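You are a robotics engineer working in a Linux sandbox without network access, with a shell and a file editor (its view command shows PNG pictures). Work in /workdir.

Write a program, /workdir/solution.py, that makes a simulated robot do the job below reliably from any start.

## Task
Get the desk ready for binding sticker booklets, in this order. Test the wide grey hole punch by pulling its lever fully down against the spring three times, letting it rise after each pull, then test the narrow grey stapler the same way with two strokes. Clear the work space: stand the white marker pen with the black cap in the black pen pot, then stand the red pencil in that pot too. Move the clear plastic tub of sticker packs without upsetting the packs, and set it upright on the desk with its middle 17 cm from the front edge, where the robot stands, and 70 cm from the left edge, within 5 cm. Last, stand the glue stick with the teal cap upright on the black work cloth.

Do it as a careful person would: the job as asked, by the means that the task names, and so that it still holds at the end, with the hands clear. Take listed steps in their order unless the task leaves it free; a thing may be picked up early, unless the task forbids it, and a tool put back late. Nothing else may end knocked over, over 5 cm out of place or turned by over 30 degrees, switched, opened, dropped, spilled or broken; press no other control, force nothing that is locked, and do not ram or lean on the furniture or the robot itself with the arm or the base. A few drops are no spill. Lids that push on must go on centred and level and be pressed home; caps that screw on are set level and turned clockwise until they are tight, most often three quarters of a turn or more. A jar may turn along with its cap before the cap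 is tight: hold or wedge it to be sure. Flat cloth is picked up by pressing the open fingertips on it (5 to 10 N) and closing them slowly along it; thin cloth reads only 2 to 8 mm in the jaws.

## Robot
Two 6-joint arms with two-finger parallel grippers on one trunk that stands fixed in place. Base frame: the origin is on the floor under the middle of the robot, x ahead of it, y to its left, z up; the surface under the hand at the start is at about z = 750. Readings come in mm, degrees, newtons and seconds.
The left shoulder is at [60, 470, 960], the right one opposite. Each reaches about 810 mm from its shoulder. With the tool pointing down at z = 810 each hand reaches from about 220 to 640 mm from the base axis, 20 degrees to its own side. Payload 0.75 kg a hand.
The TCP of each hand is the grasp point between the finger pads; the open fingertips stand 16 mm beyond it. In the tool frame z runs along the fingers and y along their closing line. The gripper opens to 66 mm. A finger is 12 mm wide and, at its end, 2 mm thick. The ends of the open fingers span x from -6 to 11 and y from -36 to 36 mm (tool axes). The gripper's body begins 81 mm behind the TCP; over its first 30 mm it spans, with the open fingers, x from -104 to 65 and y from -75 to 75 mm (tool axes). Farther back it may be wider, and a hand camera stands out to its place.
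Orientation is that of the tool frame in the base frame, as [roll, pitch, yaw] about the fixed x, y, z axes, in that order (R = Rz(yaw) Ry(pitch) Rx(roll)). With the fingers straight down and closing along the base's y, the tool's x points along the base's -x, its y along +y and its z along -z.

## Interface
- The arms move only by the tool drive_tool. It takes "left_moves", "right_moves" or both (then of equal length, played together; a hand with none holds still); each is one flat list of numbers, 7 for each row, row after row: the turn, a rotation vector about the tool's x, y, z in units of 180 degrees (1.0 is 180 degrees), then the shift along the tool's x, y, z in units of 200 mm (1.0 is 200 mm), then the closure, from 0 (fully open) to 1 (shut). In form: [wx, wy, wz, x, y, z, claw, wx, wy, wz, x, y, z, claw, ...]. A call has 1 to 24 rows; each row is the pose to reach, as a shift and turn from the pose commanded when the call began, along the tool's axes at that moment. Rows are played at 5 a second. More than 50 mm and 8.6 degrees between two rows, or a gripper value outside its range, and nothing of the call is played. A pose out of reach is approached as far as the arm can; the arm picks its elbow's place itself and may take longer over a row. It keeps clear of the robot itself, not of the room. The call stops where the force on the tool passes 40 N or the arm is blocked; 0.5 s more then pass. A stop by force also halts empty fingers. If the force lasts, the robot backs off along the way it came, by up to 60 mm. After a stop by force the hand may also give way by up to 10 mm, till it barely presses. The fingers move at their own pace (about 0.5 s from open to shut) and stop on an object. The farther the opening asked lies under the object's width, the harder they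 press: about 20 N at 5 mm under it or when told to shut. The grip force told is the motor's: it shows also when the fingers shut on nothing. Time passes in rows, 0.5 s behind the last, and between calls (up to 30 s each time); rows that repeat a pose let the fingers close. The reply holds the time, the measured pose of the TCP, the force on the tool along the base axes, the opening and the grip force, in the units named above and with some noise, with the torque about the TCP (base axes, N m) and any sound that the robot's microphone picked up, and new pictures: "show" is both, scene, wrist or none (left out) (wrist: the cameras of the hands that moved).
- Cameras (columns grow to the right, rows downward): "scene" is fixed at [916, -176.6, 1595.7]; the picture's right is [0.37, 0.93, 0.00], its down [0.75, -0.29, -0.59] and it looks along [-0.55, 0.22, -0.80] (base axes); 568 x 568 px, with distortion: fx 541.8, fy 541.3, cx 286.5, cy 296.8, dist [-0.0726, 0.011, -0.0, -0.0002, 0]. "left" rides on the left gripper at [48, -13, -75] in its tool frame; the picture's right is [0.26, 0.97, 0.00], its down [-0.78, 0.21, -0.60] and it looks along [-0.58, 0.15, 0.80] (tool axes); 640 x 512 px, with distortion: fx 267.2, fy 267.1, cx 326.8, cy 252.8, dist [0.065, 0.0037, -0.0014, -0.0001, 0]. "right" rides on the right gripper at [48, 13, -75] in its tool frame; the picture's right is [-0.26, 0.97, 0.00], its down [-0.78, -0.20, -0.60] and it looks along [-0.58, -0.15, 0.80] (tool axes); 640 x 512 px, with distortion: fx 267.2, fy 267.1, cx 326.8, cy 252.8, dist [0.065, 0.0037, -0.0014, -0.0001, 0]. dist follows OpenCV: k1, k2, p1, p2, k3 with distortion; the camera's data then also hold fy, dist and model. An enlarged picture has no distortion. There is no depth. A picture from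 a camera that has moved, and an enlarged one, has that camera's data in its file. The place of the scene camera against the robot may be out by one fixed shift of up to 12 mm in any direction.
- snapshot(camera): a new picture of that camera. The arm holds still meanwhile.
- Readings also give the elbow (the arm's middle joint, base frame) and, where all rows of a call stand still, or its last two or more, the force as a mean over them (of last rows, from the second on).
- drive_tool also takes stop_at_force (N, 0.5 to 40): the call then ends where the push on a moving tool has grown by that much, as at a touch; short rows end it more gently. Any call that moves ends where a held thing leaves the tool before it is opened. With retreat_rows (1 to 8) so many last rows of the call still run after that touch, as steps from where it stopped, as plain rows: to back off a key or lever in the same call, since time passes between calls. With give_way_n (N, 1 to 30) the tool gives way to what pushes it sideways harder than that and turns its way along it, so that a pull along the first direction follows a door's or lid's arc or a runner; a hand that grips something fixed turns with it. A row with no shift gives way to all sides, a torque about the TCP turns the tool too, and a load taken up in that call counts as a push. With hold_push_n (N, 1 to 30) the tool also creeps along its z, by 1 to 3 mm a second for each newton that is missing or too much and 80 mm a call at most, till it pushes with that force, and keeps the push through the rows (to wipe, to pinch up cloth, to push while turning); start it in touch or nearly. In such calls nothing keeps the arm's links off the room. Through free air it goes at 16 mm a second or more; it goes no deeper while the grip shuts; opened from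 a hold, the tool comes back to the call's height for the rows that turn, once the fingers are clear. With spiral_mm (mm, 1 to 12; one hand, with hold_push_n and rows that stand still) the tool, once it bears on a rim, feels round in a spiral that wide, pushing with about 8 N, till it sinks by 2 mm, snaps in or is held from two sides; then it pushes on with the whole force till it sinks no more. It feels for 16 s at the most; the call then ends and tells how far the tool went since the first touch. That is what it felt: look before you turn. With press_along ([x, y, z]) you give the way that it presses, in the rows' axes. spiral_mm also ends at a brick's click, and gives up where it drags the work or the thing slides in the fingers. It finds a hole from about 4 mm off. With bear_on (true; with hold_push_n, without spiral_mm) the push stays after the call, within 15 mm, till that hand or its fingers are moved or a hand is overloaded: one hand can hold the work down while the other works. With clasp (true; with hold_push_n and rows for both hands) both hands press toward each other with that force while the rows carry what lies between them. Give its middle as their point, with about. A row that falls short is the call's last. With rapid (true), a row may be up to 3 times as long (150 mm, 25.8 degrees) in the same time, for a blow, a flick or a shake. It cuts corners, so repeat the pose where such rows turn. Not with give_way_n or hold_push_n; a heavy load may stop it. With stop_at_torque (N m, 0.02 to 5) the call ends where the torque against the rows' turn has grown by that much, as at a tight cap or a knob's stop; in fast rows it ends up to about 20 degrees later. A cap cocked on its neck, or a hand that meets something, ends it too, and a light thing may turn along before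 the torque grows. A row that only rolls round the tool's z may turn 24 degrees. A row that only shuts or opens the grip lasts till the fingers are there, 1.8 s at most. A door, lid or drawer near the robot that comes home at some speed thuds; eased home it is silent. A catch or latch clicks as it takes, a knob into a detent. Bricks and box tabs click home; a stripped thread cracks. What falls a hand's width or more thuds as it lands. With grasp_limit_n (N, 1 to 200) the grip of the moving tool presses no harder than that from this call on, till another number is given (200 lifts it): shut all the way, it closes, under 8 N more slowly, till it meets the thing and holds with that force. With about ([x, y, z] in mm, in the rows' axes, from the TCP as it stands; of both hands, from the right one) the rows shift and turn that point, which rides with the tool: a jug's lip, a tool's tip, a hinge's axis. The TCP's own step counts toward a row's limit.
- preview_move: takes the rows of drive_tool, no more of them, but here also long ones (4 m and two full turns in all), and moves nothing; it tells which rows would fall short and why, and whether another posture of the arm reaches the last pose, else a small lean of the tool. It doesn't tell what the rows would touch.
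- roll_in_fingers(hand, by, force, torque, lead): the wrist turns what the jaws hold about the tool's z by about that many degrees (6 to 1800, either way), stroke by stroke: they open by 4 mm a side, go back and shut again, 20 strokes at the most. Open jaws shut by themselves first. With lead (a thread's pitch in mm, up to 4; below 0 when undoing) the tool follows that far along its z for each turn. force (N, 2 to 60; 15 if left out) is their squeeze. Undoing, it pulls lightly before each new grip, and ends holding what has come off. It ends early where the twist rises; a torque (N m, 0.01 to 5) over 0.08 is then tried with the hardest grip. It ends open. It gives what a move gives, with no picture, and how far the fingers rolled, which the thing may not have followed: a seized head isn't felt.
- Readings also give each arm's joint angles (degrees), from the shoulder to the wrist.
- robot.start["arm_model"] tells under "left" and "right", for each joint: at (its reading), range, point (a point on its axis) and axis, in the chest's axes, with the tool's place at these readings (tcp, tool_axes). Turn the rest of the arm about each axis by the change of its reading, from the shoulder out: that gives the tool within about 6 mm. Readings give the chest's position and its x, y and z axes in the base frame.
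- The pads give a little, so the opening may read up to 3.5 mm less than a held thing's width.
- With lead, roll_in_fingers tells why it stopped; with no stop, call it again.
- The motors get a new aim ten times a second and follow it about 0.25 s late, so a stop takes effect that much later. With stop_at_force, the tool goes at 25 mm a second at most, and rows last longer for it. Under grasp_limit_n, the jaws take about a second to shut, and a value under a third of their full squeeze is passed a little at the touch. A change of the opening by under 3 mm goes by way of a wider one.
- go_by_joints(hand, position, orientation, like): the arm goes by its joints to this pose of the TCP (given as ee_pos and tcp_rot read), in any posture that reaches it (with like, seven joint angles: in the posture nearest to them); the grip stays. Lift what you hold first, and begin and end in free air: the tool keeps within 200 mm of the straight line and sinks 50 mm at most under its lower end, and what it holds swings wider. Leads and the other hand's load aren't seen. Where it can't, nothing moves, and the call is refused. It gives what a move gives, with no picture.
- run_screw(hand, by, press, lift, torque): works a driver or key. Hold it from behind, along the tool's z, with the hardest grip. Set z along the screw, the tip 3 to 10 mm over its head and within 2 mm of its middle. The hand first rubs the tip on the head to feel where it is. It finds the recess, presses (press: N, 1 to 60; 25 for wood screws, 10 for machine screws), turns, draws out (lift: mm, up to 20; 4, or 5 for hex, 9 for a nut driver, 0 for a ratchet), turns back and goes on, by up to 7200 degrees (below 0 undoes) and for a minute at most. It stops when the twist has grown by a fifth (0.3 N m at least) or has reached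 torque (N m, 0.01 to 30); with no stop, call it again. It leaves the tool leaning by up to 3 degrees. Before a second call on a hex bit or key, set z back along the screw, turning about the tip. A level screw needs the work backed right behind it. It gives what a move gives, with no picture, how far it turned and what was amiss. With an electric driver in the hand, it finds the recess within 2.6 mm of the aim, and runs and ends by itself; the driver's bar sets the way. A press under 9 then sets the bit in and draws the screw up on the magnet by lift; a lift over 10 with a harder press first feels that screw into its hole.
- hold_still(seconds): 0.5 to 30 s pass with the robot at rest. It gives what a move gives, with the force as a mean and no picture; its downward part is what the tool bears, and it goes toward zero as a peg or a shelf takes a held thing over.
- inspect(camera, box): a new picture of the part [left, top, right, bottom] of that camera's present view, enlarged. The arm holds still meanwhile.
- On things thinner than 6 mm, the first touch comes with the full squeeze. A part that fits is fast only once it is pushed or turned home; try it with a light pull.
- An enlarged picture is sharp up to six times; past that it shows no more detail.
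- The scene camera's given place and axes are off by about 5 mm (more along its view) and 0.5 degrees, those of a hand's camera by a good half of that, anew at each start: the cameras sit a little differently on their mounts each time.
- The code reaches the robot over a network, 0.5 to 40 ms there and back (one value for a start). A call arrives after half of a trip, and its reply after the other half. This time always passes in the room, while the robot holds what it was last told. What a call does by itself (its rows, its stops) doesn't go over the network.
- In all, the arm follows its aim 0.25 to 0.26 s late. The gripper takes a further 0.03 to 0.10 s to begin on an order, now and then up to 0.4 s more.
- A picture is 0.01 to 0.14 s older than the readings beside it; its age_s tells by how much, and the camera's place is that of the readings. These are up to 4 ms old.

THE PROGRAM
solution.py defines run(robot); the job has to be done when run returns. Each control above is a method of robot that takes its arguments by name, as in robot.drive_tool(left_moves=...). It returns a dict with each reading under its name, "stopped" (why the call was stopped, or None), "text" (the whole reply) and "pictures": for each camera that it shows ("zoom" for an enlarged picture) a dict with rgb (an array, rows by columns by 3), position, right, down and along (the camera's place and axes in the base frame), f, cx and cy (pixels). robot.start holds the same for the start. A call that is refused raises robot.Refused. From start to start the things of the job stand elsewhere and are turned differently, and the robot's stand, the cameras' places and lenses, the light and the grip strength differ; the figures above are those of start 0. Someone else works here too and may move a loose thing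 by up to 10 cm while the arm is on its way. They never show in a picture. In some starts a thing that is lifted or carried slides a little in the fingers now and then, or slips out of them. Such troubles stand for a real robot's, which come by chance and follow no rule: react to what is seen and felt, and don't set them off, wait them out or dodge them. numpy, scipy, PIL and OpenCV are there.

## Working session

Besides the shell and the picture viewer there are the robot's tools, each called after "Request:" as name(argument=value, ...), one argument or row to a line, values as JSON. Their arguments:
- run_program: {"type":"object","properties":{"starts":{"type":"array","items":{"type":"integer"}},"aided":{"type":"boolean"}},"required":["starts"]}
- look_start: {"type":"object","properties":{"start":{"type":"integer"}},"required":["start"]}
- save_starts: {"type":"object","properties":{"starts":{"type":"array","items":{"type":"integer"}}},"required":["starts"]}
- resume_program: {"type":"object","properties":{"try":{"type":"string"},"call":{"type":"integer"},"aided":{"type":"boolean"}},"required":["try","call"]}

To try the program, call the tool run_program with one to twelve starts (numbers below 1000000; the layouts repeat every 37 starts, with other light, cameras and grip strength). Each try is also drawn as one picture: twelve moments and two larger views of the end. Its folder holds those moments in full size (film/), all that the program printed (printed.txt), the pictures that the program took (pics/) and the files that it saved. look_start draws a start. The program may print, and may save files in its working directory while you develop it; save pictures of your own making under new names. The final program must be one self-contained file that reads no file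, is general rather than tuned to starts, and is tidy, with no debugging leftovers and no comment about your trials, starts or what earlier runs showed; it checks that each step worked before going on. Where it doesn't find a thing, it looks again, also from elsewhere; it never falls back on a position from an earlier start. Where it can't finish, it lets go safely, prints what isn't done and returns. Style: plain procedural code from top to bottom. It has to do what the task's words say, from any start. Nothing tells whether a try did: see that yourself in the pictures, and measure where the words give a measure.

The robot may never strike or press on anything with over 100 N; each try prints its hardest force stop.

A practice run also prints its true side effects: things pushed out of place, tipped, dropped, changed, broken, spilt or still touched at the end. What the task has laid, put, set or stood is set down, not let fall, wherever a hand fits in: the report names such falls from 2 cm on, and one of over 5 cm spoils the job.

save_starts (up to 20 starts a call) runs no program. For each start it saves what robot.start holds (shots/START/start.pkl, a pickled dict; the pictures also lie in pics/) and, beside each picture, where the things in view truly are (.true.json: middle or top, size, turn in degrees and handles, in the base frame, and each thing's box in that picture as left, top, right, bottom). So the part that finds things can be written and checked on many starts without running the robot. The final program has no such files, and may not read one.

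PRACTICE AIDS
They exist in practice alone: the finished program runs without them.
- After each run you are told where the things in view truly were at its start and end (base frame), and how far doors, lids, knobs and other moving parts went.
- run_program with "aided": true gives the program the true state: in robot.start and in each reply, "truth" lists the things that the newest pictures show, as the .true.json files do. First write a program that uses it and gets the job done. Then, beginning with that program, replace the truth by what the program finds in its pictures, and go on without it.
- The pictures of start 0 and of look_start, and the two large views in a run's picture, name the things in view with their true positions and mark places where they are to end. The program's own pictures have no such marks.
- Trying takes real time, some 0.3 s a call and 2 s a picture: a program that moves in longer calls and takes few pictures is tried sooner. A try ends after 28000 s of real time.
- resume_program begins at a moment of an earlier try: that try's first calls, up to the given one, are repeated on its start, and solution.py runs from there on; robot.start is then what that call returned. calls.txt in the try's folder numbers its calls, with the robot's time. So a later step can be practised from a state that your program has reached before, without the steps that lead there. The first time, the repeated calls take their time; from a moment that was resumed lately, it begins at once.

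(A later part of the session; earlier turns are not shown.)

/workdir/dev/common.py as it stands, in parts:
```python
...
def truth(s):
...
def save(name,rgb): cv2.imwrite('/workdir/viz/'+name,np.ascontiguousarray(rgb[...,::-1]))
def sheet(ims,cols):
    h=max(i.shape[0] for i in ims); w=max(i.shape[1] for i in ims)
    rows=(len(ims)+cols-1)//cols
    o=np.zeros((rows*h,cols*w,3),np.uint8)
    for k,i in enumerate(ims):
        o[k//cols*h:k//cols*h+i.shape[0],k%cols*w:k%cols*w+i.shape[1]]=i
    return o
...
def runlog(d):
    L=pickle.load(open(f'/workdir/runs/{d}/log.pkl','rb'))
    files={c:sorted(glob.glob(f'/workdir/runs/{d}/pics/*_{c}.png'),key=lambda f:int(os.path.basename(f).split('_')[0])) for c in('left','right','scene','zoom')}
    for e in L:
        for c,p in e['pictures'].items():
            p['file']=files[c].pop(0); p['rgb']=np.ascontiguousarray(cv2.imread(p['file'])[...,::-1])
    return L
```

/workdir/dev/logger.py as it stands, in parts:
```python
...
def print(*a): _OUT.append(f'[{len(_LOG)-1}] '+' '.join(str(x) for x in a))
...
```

```bash
cd /workdir/dev; cat parts/10_geometry.py parts/20_clearance.py
```

```text
"""Get the desk ready for binding sticker booklets.

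The arms' readings and the cameras' places are first calibrated against each other by the grain of the desk.
Every thing is then found by fitting a small colour model to the pictures, just before it is handled, and every
step is checked before the next one begins. Lengths are in mm, angles in degrees, poses are 4 x 4 matrices.
"""
import cv2
import numpy as np
from scipy.optimize import least_squares
from scipy.spatial.transform import Rotation

DESK = 750.0
UP = np.array([0.0, 0.0, 1.0])
SIDE = {"left": -1, "right": 1}
OTHER = {"left": "right", "right": "left"}
UPPER_ARM = np.array([60.0, 0.0, 300.0])
FOREARM = 300.0
HAND_LENGTH = 199.6
FULL_OPENING = 66.0
JOINT_LOW = np.array([-120, -95, 8, -168, 10, -169])
JOINT_HIGH = np.array([120, 65, 168, 168, 120, 169])


# ------------------------------------------------------------------------------------------------ geometry

def turn_y(angle):
    c, s = np.cos(np.radians(angle)), np.sin(np.radians(angle))
    return np.array([[c, 0, s], [0, 1, 0], [-s, 0, c]])


def turn_z(angle):
    c, s = np.cos(np.radians(angle)), np.sin(np.radians(angle))
    return np.array([[c, -s, 0], [s, c, 0], [0, 0, 1]])


def frame(position=(0, 0, 0), axes=np.eye(3)):
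    pose = np.eye(4)
    pose[:3, :3], pose[:3, 3] = axes, position
    return pose


def twist(six):
    """The pose given by a rotation vector and a shift."""
    return frame(six[3:], cv2.Rodrigues(np.radians(six[:3]))[0])


def shifted(pose, shift):
    return frame(shift) @ pose


def place(pose, points):
    return np.asarray(points, float) @ pose[:3, :3].T + pose[:3, 3]


def unit(vector):
    return vector / np.maximum(np.linalg.norm(vector, axis=-1, keepdims=True), 1e-9)


def heading(vector):
    return np.degrees(np.arctan2(vector[1], vector[0]))


def angle_between(a, b):
    return np.degrees(np.arccos(np.clip(unit(a) @ unit(b), -1, 1)))


def difference(a, b):
    """The rotation vector and the shift that lead from pose a to pose b, along the axes of a."""
    step = np.linalg.inv(a) @ b
    return Rotation.from_matrix(step[:3, :3]).as_rotvec(degrees=True), step[:3, 3]


def between(a, b, shift_step, turn_step):
    """Evenly spaced poses on the straight way from a (left out) to b."""
    turn, shift = difference(a, b)
    count = int(max(np.linalg.norm(shift) / shift_step, np.linalg.norm(turn) / turn_step)) + 1
    return [a @ twist(np.r_[turn, shift] * k / count) for k in range(1, count + 1)]


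def pointing(azimuth, lean, roll):
    """Tool axes with the fingers leaning from straight down toward the azimuth."""
    return turn_z(azimuth) @ turn_y(180 - lean) @ turn_z(roll)


def shoulder(hand):
    return np.array([60.0, -470.0 * SIDE[hand], 960.0])


def elbow(hand, joints):
    return shoulder(hand) + turn_z(SIDE[hand] * joints[0]) @ turn_y(joints[1]) @ UPPER_ARM


def tool_at(hand, joints):
    side = SIDE[hand]
    forearm = turn_z(side * joints[0]) @ turn_y(joints[1] + joints[2])
    axes = forearm @ turn_z(side * joints[3]) @ turn_y(joints[4]) @ turn_z(side * joints[5])
    return frame(elbow(hand, joints) + FOREARM * forearm[:, 2] + HAND_LENGTH * axes[:, 2], axes)


def solve_joints(hand, pose):
    """The elbow-up joint angles for a tool pose; a pose out of reach gives a stretched arm."""
    side, upper = SIDE[hand], np.linalg.norm(UPPER_ARM)
    wrist = pose[:3, 3] - HAND_LENGTH * pose[:3, 2] - shoulder(hand)
    reach = np.clip(np.linalg.norm(wrist), 20, upper + FOREARM - 1e-6)
    bend = np.degrees(np.arccos((reach ** 2 - upper ** 2 - FOREARM ** 2) / (2 * upper * FOREARM)))
    rise = np.degrees(np.arccos((reach ** 2 + upper ** 2 - FOREARM ** 2) / (2 * upper * reach)))
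    pitch = heading([wrist[2], np.hypot(wrist[0], wrist[1])]) - rise
    crank = heading(UPPER_ARM[[2, 0]])
    rest = (turn_z(heading(wrist)) @ turn_y(pitch + bend)).T @ pose[:3, :3]
    return np.array([side * heading(wrist), pitch - crank, bend + crank, side * heading(rest[:2, 2]),
                     np.degrees(np.arccos(np.clip(rest[2, 2], -1, 1))), side * heading([-rest[2, 0], rest[2, 1]])])


def reach_joints(hand, pose):
    """The joint angles for a pose that lies well within the arm's range, or None."""
    joints = solve_joints(hand, pose)
    usable = (joints > JOINT_LOW).all() and (joints < JOINT_HIGH).all() and joints[2] > 28
    return joints if usable else None


def straight_way(hand, poses, step=20.0):
    """The joint angles along straight lines through the poses, or None where the arm cannot follow them."""
    way = [solve_joints(hand, poses[0])]
    for a, b in zip(poses, poses[1:]):
        for pose in between(a, b, step, step / 4):
            joints = reach_joints(hand, pose)
            if joints is None or np.abs(joints - way[-1]).max() > 30:
                return None
            way.append(joints)
    return way


def joint_way(a, b):
    count = int(np.abs((b - a) / [3, 3, 3, 6, 6, 7]).max()) + 1
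    return [a + (b - a) * k / count for k in range(count + 1)]


# ----------------------------------------------------------------------------------------------- clearance

# Spheres (x, y, z, radius) in the tool's frame. A finger's y counts outward from its pad.
FINGER_BALLS = np.array([[-3, 1, 12, 3], [3, 1, 12, 3], [0, 2, 4, 6], [0, 5, -8, 9], [0, 9, -24, 13],
                         [0, 14, -44, 17], [0, 18, -66, 19]], float)
HAND_BALLS = np.array([[0, y, -97, 19] for y in (-60, -30, 0, 30, 60)]
                      + [[50, 13, -90, 15], [50, -13, -90, 15], [25, 0, -105, 18], [-40, 0, -105, 24],
                         [-80, 12, -106, 26], [-80, -12, -106, 26], [0, 0, -130, 36], [0, 0, -165, 32],
                         [0, 0, -200, 34]], float)
# Upright blocks: x, y, yaw, half length, half width, rounding added all round, height of the top.
ROBOT_BLOCKS = [(0, 0, 0, 165, 592, 0, 835), (60, 470, 0, 0, 0, 85, 985), (60, -470, 0, 0, 0, 85, 985)]


def carry_balls(pose, balls):
    return np.c_[place(pose, balls[:, :3]), balls[:, 3]]


def finger_balls(opening):
    one = FINGER_BALLS + [0, opening / 2, 0, 0]
    return np.r_[one, one * [1, -1, 1, 1]]


def rod_balls(a, b, radius):
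    count = int(np.linalg.norm(np.subtract(b, a)) / radius / 1.5) + 2
    return np.c_[np.linspace(a, b, count), np.full(count, radius)]


def arm_balls(hand, joints, opening):
    """Spheres round the fingers, the hand and the forearm."""
    pose = tool_at(hand, joints)
    forearm = rod_balls(pose[:3, 3] - HAND_LENGTH * pose[:3, 2], elbow(hand, joints), 36)
    return np.r_[carry_balls(pose, np.r_[finger_balls(opening), HAND_BALLS]), forearm]


def block_gaps(balls, blocks):
    """How far each sphere stays from the nearest block."""
    x, y, yaw, length, width, rounding, top = np.array(blocks, float).T[:, :, None]
    dx, dy, c, s = balls[:, 0] - x, balls[:, 1] - y, np.cos(np.radians(yaw)), np.sin(np.radians(yaw))
    aside = np.hypot(np.maximum(np.abs(c * dx + s * dy) - length, 0), np.maximum(np.abs(c * dy - s * dx) - width, 0))
    aside, above = aside - rounding, balls[:, 2] - top
    outside = np.hypot(np.maximum(aside, 0), np.maximum(above, 0)) + np.minimum(np.maximum(aside, above), 0)
    return outside.min(0) - balls[:, 3]


def ball_gap(a, b):
    return (np.linalg.norm(a[:, None, :3] - b[None, :, :3], axis=-1) - a[:, None, 3] - b[None, :, 3]).min()


def blocks_but(job, *names):
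    """The robot's stand and the things on the desk as last seen, without the named ones."""
    return ROBOT_BLOCKS + [thing["block"] for name, thing in job["things"].items() if name not in names]


def way_gaps(job, hand, way, load=None):
    """The clearance of the arm and its load from the desk, the things and the other arm along a way."""
    other = arm_balls(OTHER[hand], true_joints(job, OTHER[hand]), FULL_OPENING) + [0, 0, 0, 20]
    blocks, gaps = blocks_but(job), []
    for joints in way:
        balls = arm_balls(hand, joints, opening_of(job, hand))
        if load is not None:
            balls = np.r_[balls, carry_balls(tool_at(hand, joints), load)]
        gaps.append(min(block_gaps(balls, blocks).min(), (balls[:, 2] - balls[:, 3]).min() - DESK,
                        ball_gap(balls, other)))
    return np.array(gaps)
```

```bash
cd /workdir/dev; cat parts/30_motion.py parts/40_pictures.py
```

```text
# -------------------------------------------------------------------------------------------------- motion

STICTION = np.array([0.1, 0.75, 0.3, 0.12, 0.2, 0.22])


def new_job(robot):
    job = {"robot": robot, "reading": robot.start, "things": {}, "scene_error": np.zeros(6), "matches": []}
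    for hand in SIDE:
        job[hand] = {"aim": read_pose(job, hand), "closure": 0.0, "direction": np.zeros(6),
                     "lag": {1: -STICTION, -1: STICTION.copy()}, "offsets": np.zeros(6), "mount_error": np.zeros(6)}
    return job


def read_pose(job, hand):
    axes = Rotation.from_euler("xyz", job["reading"][hand + "_tcp_rot"], degrees=True).as_matrix()
    return frame(job["reading"][hand + "_ee_pos"], axes)


def read_joints(job, hand):
    return solve_joints(hand, read_pose(job, hand))


def true_joints(job, hand):
    return read_joints(job, hand) + job[hand]["offsets"]


def true_pose(job, hand):
    return tool_at(hand, true_joints(job, hand))


def opening_of(job, hand):
    return job["reading"][hand + "_gripper_width"]


def play(job, hand, aims, **options):
    """Command these tool poses, in rows and calls of the allowed size. Gives why it was stopped, or None."""
    arm = job[hand]
    poses = [pose for a, b in zip([arm["aim"]] + aims, aims) for pose in between(a, b, 48, 8.3)]
    calls = -(-len(poses) // 24)
    for part in np.array_split(np.array(poses), calls):
        rows = []
        for pose in part:
            turn, shift = difference(arm["aim"], pose)
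            rows += [*(turn / 180), *(shift / 200), arm["closure"]]
        job["reading"] = job["robot"].drive_tool(**{hand + "_moves": [float(v) for v in rows]}, **options)
        arm["aim"] = part[-1]
        if job["reading"]["stopped"]:
            arm["aim"], arm["direction"] = read_pose(job, hand), np.zeros(6)
            arm["lag"] = {1: -STICTION, -1: STICTION.copy()}
            return job["reading"]["stopped"]
    return None


def follow(job, hand, way, learn=True, **options):
    """Drive along true joint angles. Each joint is aimed ahead by the lag that friction gives it in its direction."""
    arm = job[hand]
    before = read_joints(job, hand)
    way = np.array(way) - arm["offsets"]
    way = np.r_[way[:-1], [0.3 * way[-2] + 0.7 * way[-1]], way[-1:]]
    aim = solve_joints(hand, arm["aim"])
    lag, aims = before - aim, []
    for k in range(1, len(way)):
        step = way[k] - way[k - 1]
        arm["direction"] = np.where(np.abs(step) > 0.012, np.sign(step), arm["direction"])
        lag = np.where(np.abs(step) > 0.012, np.where(step > 0, arm["lag"][1], arm["lag"][-1]), lag)
        if k == 1:
            aims.append(way[0] - lag)
        aims.append(way[k] - lag)
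    stopped = play(job, hand, [tool_at(hand, joints) for joints in aims + aims[-1:]], **options)
    if learn and not stopped:
        now = read_joints(job, hand)
        stuck = (np.abs(now - before) < 0.03) & (np.abs(way[-1] - now) > 0.08)
        seen = np.clip(now - aims[-1] - 0.12 * stuck * arm["direction"], -5, 5)
        for sign in (1, -1):
            arm["lag"][sign] = np.where(arm["direction"] == sign, seen, arm["lag"][sign])
        width = np.clip(arm["lag"][-1] - arm["lag"][1], 0.5 * STICTION, 2.8 * STICTION + 0.2)
        arm["lag"] = {1: np.where(arm["direction"] < 0, arm["lag"][-1] - width, arm["lag"][1]),
                      -1: np.where(arm["direction"] < 0, arm["lag"][-1], arm["lag"][1] + width)}
    return stopped


def settle(job, hand, goal, within):
    """Correct the tool until it truly lies this near the goal."""
    for _ in range(6):
        turn, shift = difference(true_pose(job, hand), goal)
        if np.linalg.norm(shift) < within and np.linalg.norm(turn) < within / 2:
            return
        follow(job, hand, [true_joints(job, hand), solve_joints(hand, goal)])


def move(job, hand, goal, within=None, step=20.0, **options):
    """Move the tool along a straight line."""
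    way = straight_way(hand, [true_pose(job, hand), goal], step)
    if way is None:
        way = joint_way(true_joints(job, hand), solve_joints(hand, goal))
    stopped = follow(job, hand, way, **options)
    if within and not stopped:
        settle(job, hand, goal, within)
    return stopped


def above(hand, pose, height):
    """The joint angles for the pose raised by this much, drawn in toward the shoulder as far as need be."""
    inward = unit((shoulder(hand) - pose[:3, 3]) * [1, 1, 0])
    for back in range(0, int(height) + 1, 20):
        joints = reach_joints(hand, shifted(pose, height * UP + back * inward))
        if joints is not None:
            return joints
    return solve_joints(hand, pose)


def travel(job, hand, goal, load=None, within=None):
    """Go to a pose through free air, as low as keeps the arm and its load clear of everything."""
    start, end, best = true_joints(job, hand), solve_joints(hand, goal), None
    heights = (0, 40, 90, 150, 220, 300)
    for first, last in sorted(((a, b) for a in heights for b in heights), key=sum):
        corners = [start, above(hand, tool_at(hand, start), first), above(hand, goal, last), end]
        way = [start] + [q for a, b in zip(corners, corners[1:]) if np.abs(a - b).max() > 1e-3
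                         for q in joint_way(a, b)[1:]] + [end]
        gaps = way_gaps(job, hand, way, load)
        along = np.r_[0, np.cumsum(np.abs(np.diff(way, axis=0)).max(1))]
        wanted = np.minimum(30, np.minimum(gaps[0] - 3 + along / 2, gaps[-1] - 3 + (along[-1] - along) / 2))
        shortfall = (wanted - gaps).max()
        if best is None or shortfall < best[0]:
            best = shortfall, way[:-1] if len(way) > 2 else way
        if shortfall <= 0:
            break
    if best[0] > 22:
        raise RuntimeError(f"the {hand} arm has no clear way")
    if follow(job, hand, best[1]):
        raise RuntimeError(f"the {hand} arm was stopped on its way")
    if within:
        settle(job, hand, goal, within)


def set_fingers(job, hand, opening, **options):
    job[hand]["closure"] = float(np.clip(1 - opening / FULL_OPENING, 0, 1))
    play(job, hand, [job[hand]["aim"]] * 3, **options)
    return opening_of(job, hand)


# ------------------------------------------------------------------------------------------------ pictures

WOOD_TINT = np.array([0.29, 0.36])


def eye_pose(job, view):
    """The calibrated pose of the camera that took a picture."""
    if view["camera"] == "scene":
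        return view["told_eye"] @ twist(job["scene_error"])
    hand, arm = view["camera"], job[view["camera"]]
    mount = np.linalg.inv(tool_at(hand, view["joints"][hand])) @ view["told_eye"]
    return tool_at(hand, view["joints"][hand] + arm["offsets"]) @ mount @ twist(arm["mount_error"])


def make_view(job, camera, picture):
    view = {"camera": camera, "rgb": np.asarray(picture["rgb"]),
            "lens": np.array([[picture["f"], 0, picture["cx"]], [0, picture.get("fy", picture["f"]), picture["cy"]],
                              [0, 0, 1]]),
            "dist": np.array(picture.get("dist", np.zeros(5)), float),
            "told_eye": frame(picture["position"], Rotation.from_matrix(
                np.transpose([picture["right"], picture["down"], picture["along"]])).as_matrix()),
            "joints": {hand: read_joints(job, hand) for hand in SIDE},
            "openings": {hand: opening_of(job, hand) for hand in SIDE}}
    view["eye"] = eye_pose(job, view)
    view["colours"] = colour_maps(job, view)
    view["open"] = unblocked(job, view)
    return view


def look(job, camera):
    view = make_view(job, camera, job["robot"].snapshot(camera=camera)["pictures"][camera])
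    job["last_view"][camera] = view
    return view


def zoom(job, camera, point, radius):
    """An enlarged picture of the surroundings of a point; None if the camera does not see it."""
    last = job["last_view"][camera]
    height, width = last["rgb"].shape[:2]
    (u, v), depth = project(last, point), (point - last["eye"][:3, 3]) @ last["eye"][:3, 2]
    if depth < 50 or not (0 < u < width and 0 < v < height):
        return None
    half = int(np.clip(last["lens"][0, 0] * radius / depth, height / 12, height / 2 - 2))
    u, v = int(np.clip(u, half, width - half)), int(np.clip(v, half, height - half))
    reply = job["robot"].inspect(camera=camera, box=[u - half, v - half, u + half, v + half])
    return make_view(job, camera, reply["pictures"]["zoom"])


def project(view, points):
    """The pixels of points in the base frame; points behind the camera fall far outside the picture."""
    x, y, z = np.moveaxis((np.asarray(points, float) - view["eye"][:3, 3]) @ view["eye"][:3, :3], -1, 0)
    k1, k2, p1, p2, _ = view["dist"]
    ahead = z > 0.35 * np.hypot(x, y)
    x, y = x / np.where(ahead, z, 1e9), y / np.where(ahead, z, 1e9)
    r2 = x * x + y * y
    scale = 1 + k1 * r2 + k2 * r2 * r2
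    u = view["lens"][0, 0] * (x * scale + 2 * p1 * x * y + p2 * (r2 + 2 * x * x)) + view["lens"][0, 2]
    v = view["lens"][1, 1] * (y * scale + p1 * (r2 + 2 * y * y) + 2 * p2 * x * y) + view["lens"][1, 2]
    return np.where(ahead[..., None], np.stack([u, v], -1), -9999)


def sample(image, pixels):
    grid = np.float32(pixels if pixels.ndim == 3 else pixels[None])
    values = cv2.remap(image, grid[..., 0], grid[..., 1], cv2.INTER_LINEAR)
    return values if pixels.ndim == 3 else values[0]


def level_grid(xs, ys, z):
    return np.stack(np.broadcast_arrays(xs[:, None], ys[None, :], z), -1).astype(float)


def ramp(values, low, high):
    return np.clip((values - low) / (high - low), 0, 1)


def colour_maps(job, view):
    """How much each pixel is of each colour, judged against the desk's wood in the same picture."""
    logs = np.log(cv2.GaussianBlur(np.float32(view["rgb"]), (0, 0), 0.6) + 6)
    a, b, level = logs[..., 0] - logs[..., 1], logs[..., 1] - logs[..., 2], logs.mean(-1)
    wood = job["wood"].get(view["camera"], np.r_[WOOD_TINT, 4.6])
    for spread in (0.17, 0.1):
        like = (np.abs(a - wood[0]) < spread) & (np.abs(b - wood[1]) < spread)
        if like.mean() > 0.05:
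            wood = np.array([np.median(a[like]), np.median(b[like]), np.median(level[like])])
    job["wood"][view["camera"]] = wood
    a, b, level = a - wood[0], b - wood[1], level - wood[2]
    greyness = -(a * WOOD_TINT[0] + b * WOOD_TINT[1]) / (WOOD_TINT @ WOOD_TINT)
    redness = (a * WOOD_TINT[1] - b * WOOD_TINT[0]) / np.linalg.norm(WOOD_TINT)
    grey = ramp(greyness, 0.45, 0.8) * ramp(greyness, 1.7, 1.35) * ramp(np.abs(redness), 0.25, 0.15)
    maps = {"wood": ramp(greyness, 0.7, 0.35) * ramp(greyness, -0.8, -0.5) * ramp(np.abs(redness), 0.2, 0.1),
            "light": grey * ramp(level, -0.15, 0.25), "white": grey * ramp(level, 0.2, 0.65),
            "dark": np.maximum(grey * ramp(level, 0.0, -0.4), ramp(level, -0.9, -1.3)),
            "red": ramp(redness, 0.12, 0.35) * ramp(greyness, 0.9, 0.6), "level": level,
            "teal": ramp(a, -0.55, -0.85) * ramp(np.abs(b + 0.36), 0.3, 0.18)}
    return {name: np.float32(image) for name, image in maps.items()}


def unblocked(job, view):
    """1 where a picture shows neither the arms nor the camera's own fingers."""
    mask = np.ones(view["rgb"].shape[:2], np.float32)
    for hand in SIDE:
        joints, opening = view["joints"][hand] + job[hand]["offsets"], view["openings"][hand]
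        if hand == view["camera"]:
            wedge = np.array([[x * half, opening / 2 + y, z] for x in (-1, 1) for z, half, reach in
                              ((19, 9, 6), (-20, 14, 26), (-38, 18, 60), (-62, 20, 70)) for y in (-3, reach)])
            for sign in (-1, 1):
                rays = place(np.linalg.inv(view["eye"]) @ tool_at(hand, joints), wedge * [1, sign, 1])
                pixels = rays[:, :2] / np.maximum(rays[:, 2:], 2) * view["lens"][0, 0] + view["lens"][:2, 2]
                cv2.fillConvexPoly(mask, cv2.convexHull(np.int32(np.clip(pixels, -2e4, 2e4))), 0)
        else:
            balls = np.r_[arm_balls(hand, joints, opening), rod_balls(shoulder(hand), elbow(hand, joints), 36)]
            depths = (balls[:, :3] - view["eye"][:3, 3]) @ view["eye"][:3, 2]
            for pixel, radius, depth in zip(project(view, balls[:, :3]), balls[:, 3], depths):
                if pixel[0] > -9000:
                    cv2.circle(mask, np.int32(pixel), int(view["lens"][0, 0] * (1.2 * radius + 2) / depth), 0, -1)
    return mask


def gather(views, colour, points):
    """The mean colour value of points over the views that show them, and how many views do."""
    total, count = 0, 0
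    for view in views:
        pixels = project(view, points)
        shown = sample(view["open"], pixels)
        total, count = total + shown * sample(view["colours"][colour], pixels), count + shown
    return total / np.maximum(count, 1), count


# --------------------------------------------------------------------------------------------- calibration

GRAIN_STEP = 1.5
GRAIN_XS, GRAIN_YS = np.arange(80, 900, GRAIN_STEP), np.arange(-850, 950, GRAIN_STEP)


def grain(view):
    """The desk's grain seen from above, and where the picture shows it."""
    pixels = project(view, level_grid(GRAIN_XS, GRAIN_YS, DESK))
    wood = cv2.erode(np.float32(sample(view["colours"]["wood"] * view["open"], pixels) > 0.7), np.ones((3, 3)))
    level = sample(view["colours"]["level"], pixels)
    mean = cv2.GaussianBlur(level * wood, (0, 0), 4) / (cv2.GaussianBlur(wood, (0, 0), 4) + 1e-3)
    return cv2.GaussianBlur(np.clip(level - mean, -0.15, 0.15) * wood, (0, 0), 0.7), wood


def sight_lines(view, points):
    return unit(place(np.linalg.inv(view["eye"]), points))


def match_grain(scene, view, reach):
    """Pairs of sight lines, of the scene camera and of a hand's camera, to the same spots of the grain."""
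    (known, known_wood), (seen, seen_wood), half = grain(scene), grain(view), 14
    margin, size = half + reach, (2 * half + 1, 2 * half + 1)
    usable = (cv2.blur(seen_wood, size) > 0.85) & (cv2.blur(known_wood, size) > 0.5)
    spots = np.argwhere(usable[margin:-margin - 1:9, margin:-margin - 1:9]) * 9 + margin
    pairs = []
    for i, j in np.random.default_rng(0).permutation(spots)[:150]:
        fit = cv2.matchTemplate(known[i - margin:i + margin + 1, j - margin:j + margin + 1],
                                seen[i - half:i + half + 1, j - half:j + half + 1], cv2.TM_CCOEFF_NORMED)
        _, peak, _, (c, r) = cv2.minMaxLoc(fit)
        if peak > 0.65 and 0 < r < 2 * reach and 0 < c < 2 * reach:
            low, high = np.array([fit[r - 1, c], fit[r, c - 1]]), np.array([fit[r + 1, c], fit[r, c + 1]])
            shift = np.array([r, c]) - reach + 0.5 * (low - high) / (low - 2 * peak + high - 1e-9)
            spot = np.array([GRAIN_XS[i], GRAIN_YS[j], DESK])
            pairs.append([spot + np.r_[shift * GRAIN_STEP, 0], spot])
    pairs = np.reshape(pairs, (-1, 2, 3))
    return sight_lines(scene, pairs[:, 0]), sight_lines(view, pairs[:, 1])


def set_errors(job, errors):
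    job["scene_error"] = errors[:6]
    for k, hand in enumerate(SIDE):
        job[hand]["offsets"], job[hand]["mount_error"] = errors[6 + 12 * k:18 + 12 * k].reshape(2, 6)


def mismatch(job, scene, view, pairs):
    """By how many thousandths of a radian the hand camera's sight lines miss the spots."""
    eye = eye_pose(job, scene)
    rays = pairs[0] @ eye[:3, :3].T
    spots = eye[:3, 3] + rays * (DESK - eye[2, 3]) / rays[:, 2:]
    return 1000 * (unit(place(np.linalg.inv(eye_pose(job, view)), spots)) - pairs[1])


def calibrate(job, scene, views):
    """Fit the joints' offsets and the cameras' errors so that all pictures agree on the desk's grain."""
    spread = np.r_[0.5, 0.5, 0.5, 8, 8, 10, np.tile([0.4, 0.4, 0.4, 3, 3, 3, 0.3, 0.3, 0.3, 2.5, 2.5, 2.5], 2)]

    def residuals(errors, matches, scale):
        set_errors(job, errors * spread)
        misses = [mismatch(job, scene, view, pairs) / scale for view, pairs in matches]
        return np.concatenate([(miss / (1 + (miss ** 2).sum(1, keepdims=True)) ** 0.42).ravel() * 0.5
                               for miss in misses] + [errors])

    errors = np.zeros(len(spread))
    for reach, scales in ((45, (60, 15, 5)), (12, (8, 2.5)), (4, (2,))):
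        matches = [(view, match_grain(scene, view, reach)) for view in views]
        for scale in scales:
            errors = least_squares(residuals, errors, args=(matches, scale), max_nfev=25, ftol=1e-4).x
        set_errors(job, errors * spread)
        for view in [scene] + views:
            view["eye"] = eye_pose(job, view)
    for view in [scene] + views:
        view["open"] = unblocked(job, view)
    agreed = [view["camera"] for view, pairs in matches
              if (np.linalg.norm(mismatch(job, scene, view, pairs), axis=1) < 5).sum() >= 15]
    return all(agreed.count(hand) >= 3 for hand in SIDE)
```

```bash
cd /workdir/dev; cat x1.py logger.py build.py common.py
```

```text
SURVEY=[("left",(330,330,960),(0,0,0)),("left",(330,470,1040),(80,55,180-25)),("left",(520,330,1050),(0,45,175)),("left",(380,200,980),(0,10,-100)),
 ("right",(350,-330,960),(0,0,-90)),("right",(380,-150,1030),(70,55,160)),("right",(400,-300,1000),(10,20,0))]
def tr(job,name,lying=False):
    return [t for t in job['reading']['truth'] if t['name']==name and (not lying or t['tilt']<20)][0]
def run(robot):
    job=new_job(robot); job['wood']={}; job['last_view']={}
    scene=make_view(job,'scene',robot.start['pictures']['scene']); job['last_view']['scene']=scene
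    views=[make_view(job,h,robot.start['pictures'][h]) for h in SIDE]
    T={t['name']:t for t in robot.start['truth'] if t.get('tilt',0)<20}
    for h,p,o in SURVEY:
        g=frame(p,pointing(*o)); print(h,reach_joints(h,g)); travel(job,h,g); print(difference(true_pose(job,h),g)[1]); views.append(look(job,h))
    t=_time.time(); print(calibrate(job,scene,views),_time.time()-t, job['scene_error'],job['left']['offsets'],job['left']['mount_error'],job['right']['offsets'],job['right']['mount_error'])
    for n,dz,r in(('pen pot',100,110),('hole punch',20,100),('stapler',10,100),('marker pen',0,100),('pencil',0,110),('glue stick',0,80),('sticker tub',0,160)):
        zoom(job,'scene',np.add(T[n].get('centre',T[n].get('top')),[0,0,dz]),r)
    for n,h,roll in(('hole punch lever','right',0),('stapler arm','left',0)):
        p=np.array(T[n]['handles'][0]); R=pointing(0,0,roll)
        set_fingers(job,h,0)
        g=frame(p+[0,0,40],R); travel(job,h,g,within=1); print('hover',difference(true_pose(job,h),g)[1]); look(job,h)
        move(job,h,frame(p+[0,0,19],R),within=1)
        for k in range(24):
            s=play(job,h,[shifted(job[h]['aim'],[0,0,-3]),shifted(job[h]['aim'],[0,0,-6])]+[shifted(job[h]['aim'],[0,0,-6])]*2)
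            r=job['reading']; print(k,'tip',true_pose(job,h)[:3,3]-p-[0,0,16],'F',r[h+'_ft_force'],'lever',tr(job,n)['now'],tr(job,n.rsplit(' ',1)[0])['centre'],s)
            if k%4==3: look(job,h); zoom(job,'scene',p,90)
            if s or r[h+'_ft_force'][2]>33: break
        move(job,h,frame(p+[0,0,60],R),learn=False); print('up',true_pose(job,h)[:3,3]-p, tr(job,n)['now'])
        set_fingers(job,h,66); travel(job,h,frame((330,-330*SIDE[h],1000),R))


import pickle as _pickle, time as _time, traceback as _tb
_LOG=[]; _JOB={}
class _Robot:
    def __init__(s,r):
        s.r=r; s.start=r.start; s.Refused=r.Refused; s.note('start',{},r.start)
    def note(s,name,kw,r):
        d={k:v for k,v in r.items() if k!='pictures'}; d['pictures']={c:{k:v for k,v in p.items() if k!='rgb'} for c,p in r.get('pictures',{}).items()}
        d['call']=name; d['kw']=kw; d['n']=len(_LOG); d['stack']=[f.name for f in _tb.extract_stack()[:-2]][-7:]
        if 'job' in _JOB:
            j=_JOB['job']; d['aim']={h:j[h]['aim'].copy() for h in SIDE}
        _LOG.append(d)
    def __getattr__(s,name):
        def f(**kw):
            r=getattr(s.r,name)(**kw); s.note(name,kw,r); return r
        return f
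_print=print; _OUT=[]
def print(*a): _OUT.append(f'[{len(_LOG)-1}] '+' '.join(str(x) for x in a))
np.set_printoptions(precision=1,suppress=True,linewidth=200)
_new_job=new_job
def new_job(robot):
    _JOB['job']=_new_job(robot); return _JOB['job']
_run=run
def run(robot):
    try: _run(_Robot(robot))
    except Exception: print(_tb.format_exc()); _print('CRASH')
    finally:
        j=_JOB['job']; _LOG[0]['errors']=np.r_[j['scene_error'],j['left']['offsets'],j['left']['mount_error'],j['right']['offsets'],j['right']['mount_error']]
        _pickle.dump(_LOG,open('log.pkl','wb')); open('out.txt','w').write('\n'.join(_OUT)+'\n')
import sys,glob
out=''.join(open(f).read() for f in sorted(glob.glob('/workdir/dev/parts/*.py')))
open('/workdir/dev/sol.py','w').write(out)
for f in sys.argv[1:]: out+=open('/workdir/dev/'+f).read()
open('/workdir/solution.py','w').write(out)
import pickle, json, numpy as np, cv2
def load(s):
    d=pickle.load(open(f'/workdir/shots/{s}/start.pkl','rb'))
    return d
def truth(s):
    out=[]
    seen=set()
    for c in ['scene','left','right']:
        try: t=json.load(open(f'/workdir/shots/{s}/pics/000_{c}.true.json'))['things']
        except Exception: continue
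        for x in t:
            key=(x['name'],tuple(x.get('centre',x.get('top'))))
            if key not in seen:
                seen.add(key); out.append(x)
    return out
def save(name,rgb): cv2.imwrite('/workdir/viz/'+name,np.ascontiguousarray(rgb[...,::-1]))
def sheet(ims,cols):
    h=max(i.shape[0] for i in ims); w=max(i.shape[1] for i in ims)
    rows=(len(ims)+cols-1)//cols
    o=np.zeros((rows*h,cols*w,3),np.uint8)
    for k,i in enumerate(ims):
        o[k//cols*h:k//cols*h+i.shape[0],k%cols*w:k%cols*w+i.shape[1]]=i
    return o
import glob,os
def runlog(d):
    L=pickle.load(open(f'/workdir/runs/{d}/log.pkl','rb'))
    files={c:sorted(glob.glob(f'/workdir/runs/{d}/pics/*_{c}.png'),key=lambda f:int(os.path.basename(f).split('_')[0])) for c in('left','right','scene','zoom')}
    for e in L:
        for c,p in e['pictures'].items():
            p['file']=files[c].pop(0); p['rgb']=np.ascontiguousarray(cv2.imread(p['file'])[...,::-1])
    return L
```

```bash
cd /workdir; cat runs/005_start0/out.txt | head -40; ls runs/005_start0/pics | head -60; python3 -c "
import sys; sys.path.insert(0,'dev')
from common import *
for t in truth(0): print(t)
"
```

```text
[0] left [ 27.4  -6.9 117.5  -0.   69.4  27.4]
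[1] [ 0.2  0.5 -1.8]
[2] left [ 33.7  -9.1 120.9 -48.9  95.3 -33.7]
[3] [-0.   1.4  0.6]
[4] left [  23.7   -0.7  104.1  -27.9   37.5 -135. ]
[5] [ 0.3 -0.2 -0.4]
[6] left [ 43.4   8.1  95.8  -7.3  69.  145.6]
[8] [ 1.9 -0.2 -1. ]
[9] right [ 25.8  -3.7 113.9  -0.   69.8 -64.2]
[10] [ 0.2 -0.4 -0.2]
[11] right [ 32.2  -4.4 117.8  61.8  34.7  79.1]
[13] [-1.8  2.3 -0.8]
[14] right [ 30.1  -6.5 111.5  -8.1  56.5  23.5]
[16] [-2.5  1.2 -1.1]
[17] True 12.701390981674194 [  0.1   0.8   0.2 -18.7   3.1   5. ] [ 0.2 -0.4  0.4  1.5 -0.3  0.4] [-0.1  0.  -0.   2.3 -0.9  3.6] [-1.4 -0.3  0.   2.4  3.8  2.4] [-0.2  0.2  0.1  1.5  0.1  6.3]
[32] hover [-0.2 -0.1  0.4]
[38] 0 tip [1.4 1.3 3.6] F [-1.2, -1.3, -3.9] lever -0.0 [340.0, -60.0, 769.0] None
[39] 1 tip [3.1 4.3 3.6] F [2.0, 4.5, 0.8] lever -0.0 [340.0, -60.0, 769.0] None
[40] 2 tip [4.3 6.9 3.4] F [2.8, 3.8, 3.9] lever -0.0 [340.0, -60.0, 769.0] None
[41] 3 tip [ 4.8  7.7 -0.4] F [2.2, 3.8, 6.7] lever -0.0 [340.0, -60.0, 769.0] None
[44] 4 tip [ 5.7  8.7 -2.5] F [1.6, 2.6, 8.5] lever 1.5 [340.0, -60.0, 769.0] None
[45] 5 tip [ 5.4  9.7 -6.8] F [0.7, 2.0, 11.5] lever 5.0 [341.0, -60.0, 769.0] None
[46] 6 tip [  4.9  10.5 -10.6] F [-0.7, 2.0, 13.8] lever 8.2 [341.0, -60.0, 769.0] None
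[47] 7 tip [  4.   11.  -15.7] F [1.1, 4.1, 15.7] lever 12.2 [341.0, -60.0, 769.0] None
[50] 8 tip [  3.2  11.2 -19.2] F [-1.7, -0.6, 18.3] lever 15.6 [341.0, -60.0, 769.0] None
[51] 9 tip [  3.4  11.4 -19.8] F [-7.4, -8.8, 26.5] lever 16.0 [341.0, -60.0, 769.0] None
[52] 10 tip [  3.7  11.8 -20. ] F [-8.0, -12.6, 35.6] lever 16.0 [341.0, -59.0, 769.0] None
[53] up [-0.5  1.1 59.6] -0.0
[60] hover [ 0.5  0.3 -0.6]
[66] 0 tip [ 0.7 -0.2  1.4] F [9.8, -9.1, -2.6] lever 0.9 [360.0, 120.0, 766.0] None
[67] 1 tip [ 2.1 -2.   1.4] F [5.6, -5.1, 1.7] lever 1.1 [360.0, 120.0, 766.0] None
[68] 2 tip [ 2.8 -2.7  0.1] F [3.3, -1.3, 6.0] lever 1.8 [360.0, 119.0, 766.0] None
[69] 3 tip [ 3.5 -3.2 -3. ] F [1.4, 1.5, 8.3] lever 3.6 [360.0, 119.0, 766.0] None
[72] 4 tip [ 3.9 -3.2 -8.1] F [0.3, 1.6, 9.9] lever 6.6 [361.0, 118.0, 766.0] None
[73] 5 tip [  4.1  -3.  -12.3] F [-0.8, 1.7, 14.7] lever 9.0 [361.0, 118.0, 766.0] None
[74] 6 tip [  4.7  -3.4 -12.5] F [-4.8, 7.5, 26.6] lever 9.0 [361.0, 118.0, 766.0] None
[75] 7 tip [  5.3  -3.8 -12.7] F [-4.5, 5.3, 34.9] lever 9.0 [361.0, 117.0, 766.0] None
[78] up [-3.  -1.5 59.3] -0.0
000_left.json
000_left.png
000_right.json
000_right.png
000_scene.json
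000_scene.png
002_left.json
002_left.png
005_left.json
005_left.png
007_left.json
007_left.png
011_left.json
011_left.png
014_right.json
014_right.png
018_right.json
018_right.png
022_right.json
022_right.png
023_zoom.json
023_zoom.png
025_zoom.json
025_zoom.png
026_zoom.json
026_zoom.png
027_zoom.json
027_zoom.png
028_zoom.json
028_zoom.png
029_zoom.json
029_zoom.png
030_zoom.json
030_zoom.png
041_right.json
041_right.png
052_right.json
052_right.png
053_zoom.json
053_zoom.png
059_right.json
059_right.png
060_zoom.json
060_zoom.png
075_left.json
075_left.png
086_left.json
086_left.png
087_zoom.json
087_zoom.png
093_left.json
093_left.png
094_zoom.json
094_zoom.png
{'name': 'hole punch lever', 'centre': [330.0, -60.0, 808.0], 'handles': [[303.0, -60.0, 822.0]], 'moves': 'turns', 'axis': [0.0, -1.0, 0.0], 'pivot': [369.0, -60.0, 784.0], 'now': -0.0, 'shut_open': [0.0, 16.0], 'box': [193, 265, 263, 323]}
{'name': 'stapler arm', 'centre': [360.0, 119.0, 791.0], 'handles': [[360.0, 160.0, 806.0]], 'moves': 'turns', 'axis': [-1.0, 0.0, 0.0], 'pivot': [360.0, 61.0, 774.0], 'now': -0.0, 'shut_open': [0.0, 9.0], 'box': [287, 262, 359, 301]}
{'name': 'marker pen', 'centre': [421.0, 214.0, 759.0], 'size': [135.0, 20.0, 18.0], 'yaw': -102.0, 'tilt': 0, 'foot_top_z': [750.0, 768.0], 'box': [346, 293, 417, 311]}
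{'name': 'pen pot', 'top': [524.0, 351.0, 754.0], 'size': [55.0, 55.0], 'yaw': -131.0}
{'name': 'pencil', 'centre': [325.0, 366.0, 754.0], 'size': [172.0, 8.0, 8.0], 'yaw': -59.0, 'tilt': 0, 'foot_top_z': [750.0, 758.0], 'box': [403, 222, 445, 273]}
{'name': 'sticker tub', 'centre': [639.0, 127.0, 783.0], 'size': [219.0, 148.0, 66.0], 'yaw': -135.0, 'tilt': 0, 'foot_top_z': [750.0, 816.0], 'box': [322, 343, 477, 477]}
{'name': 'desk front strip', 'top': [275.0, 100.0, 750.0], 'size': [1500.0, 230.0], 'yaw': -90.0}
{'name': 'glue stick', 'centre': [332.0, -181.0, 798.0], 'size': [25.0, 24.0, 97.0], 'yaw': 101.0, 'tilt': 0, 'foot_top_z': [750.0, 847.0], 'box': [151, 293, 174, 335]}
{'name': 'work cloth', 'centre': [567.0, -189.0, 751.0], 'corners': [[690.0, 5.0, 751.0], [428.0, 27.0, 753.0], [428.0, -373.0, 754.0], [692.0, -393.0, 751.0]], 'top_z': 755.0, 'box': [66, 335, 329, 573]}
{'name': 'hole punch', 'centre': [340.0, -60.0, 769.0], 'size': [115.0, 105.0, 38.0], 'yaw': -90.0, 'tilt': 0, 'foot_top_z': [750.0, 788.0], 'box': [195, 296, 268, 343]}
{'name': 'stapler', 'centre': [360.0, 120.0, 766.0], 'size': [150.0, 38.0, 32.0], 'yaw': -90.0, 'tilt': 0, 'foot_top_z': [750.0, 782.0], 'box': [286, 278, 361, 311]}
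{'name': 'pen', 'centre': [505.0, 331.0, 825.0], 'size': [142.0, 12.0, 10.0], 'yaw': 51.0, 'tilt': 97, 'foot_top_z': [753.0, 896.0], 'box': [460, 270, 474, 320]}
{'name': 'pencil', 'centre': [534.0, 321.0, 839.0], 'size': [172.0, 8.0, 8.0], 'yaw': 110.0, 'tilt': 96, 'foot_top_z': [753.0, 925.0], 'box': [463, 277, 485, 329]}
{'name': 'pen', 'centre': [496.0, 355.0, 825.0], 'size': [142.0, 12.0, 10.0], 'yaw': -11.0, 'tilt': 83, 'foot_top_z': [753.0, 896.0], 'box': [467, 259, 487, 315]}
{'name': 'pencil', 'centre': [513.0, 381.0, 839.0], 'size': [172.0, 8.0, 8.0], 'yaw': -69.0, 'tilt': 83, 'foot_top_z': [753.0, 925.0], 'box': [478, 250, 518, 318]}
{'name': 'pen', 'centre': [551.0, 345.0, 825.0], 'size': [142.0, 12.0, 10.0], 'yaw': 165.0, 'tilt': 91, 'foot_top_z': [753.0, 896.0], 'box': [474, 292, 503, 332]}
```

View /workdir/start0/pics/000_scene.png

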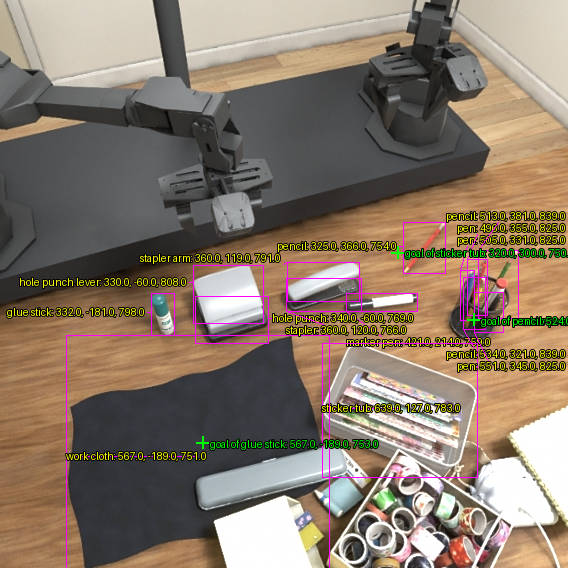

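```bash
cd /workdir/dev; python3 -c "
from common import *
L=runlog('005_start0')
ims=[p['rgb'] for e in L[:18] for c,p in e['pictures'].items() if c!='scene']
save('a.png',sheet(ims,3))
ims=[p['rgb'] for e in L[18:26] for c,p in e['pictures'].items() if c=='zoom']
save('b.png',sheet(ims,4))
"
```

```text
(no output)
```

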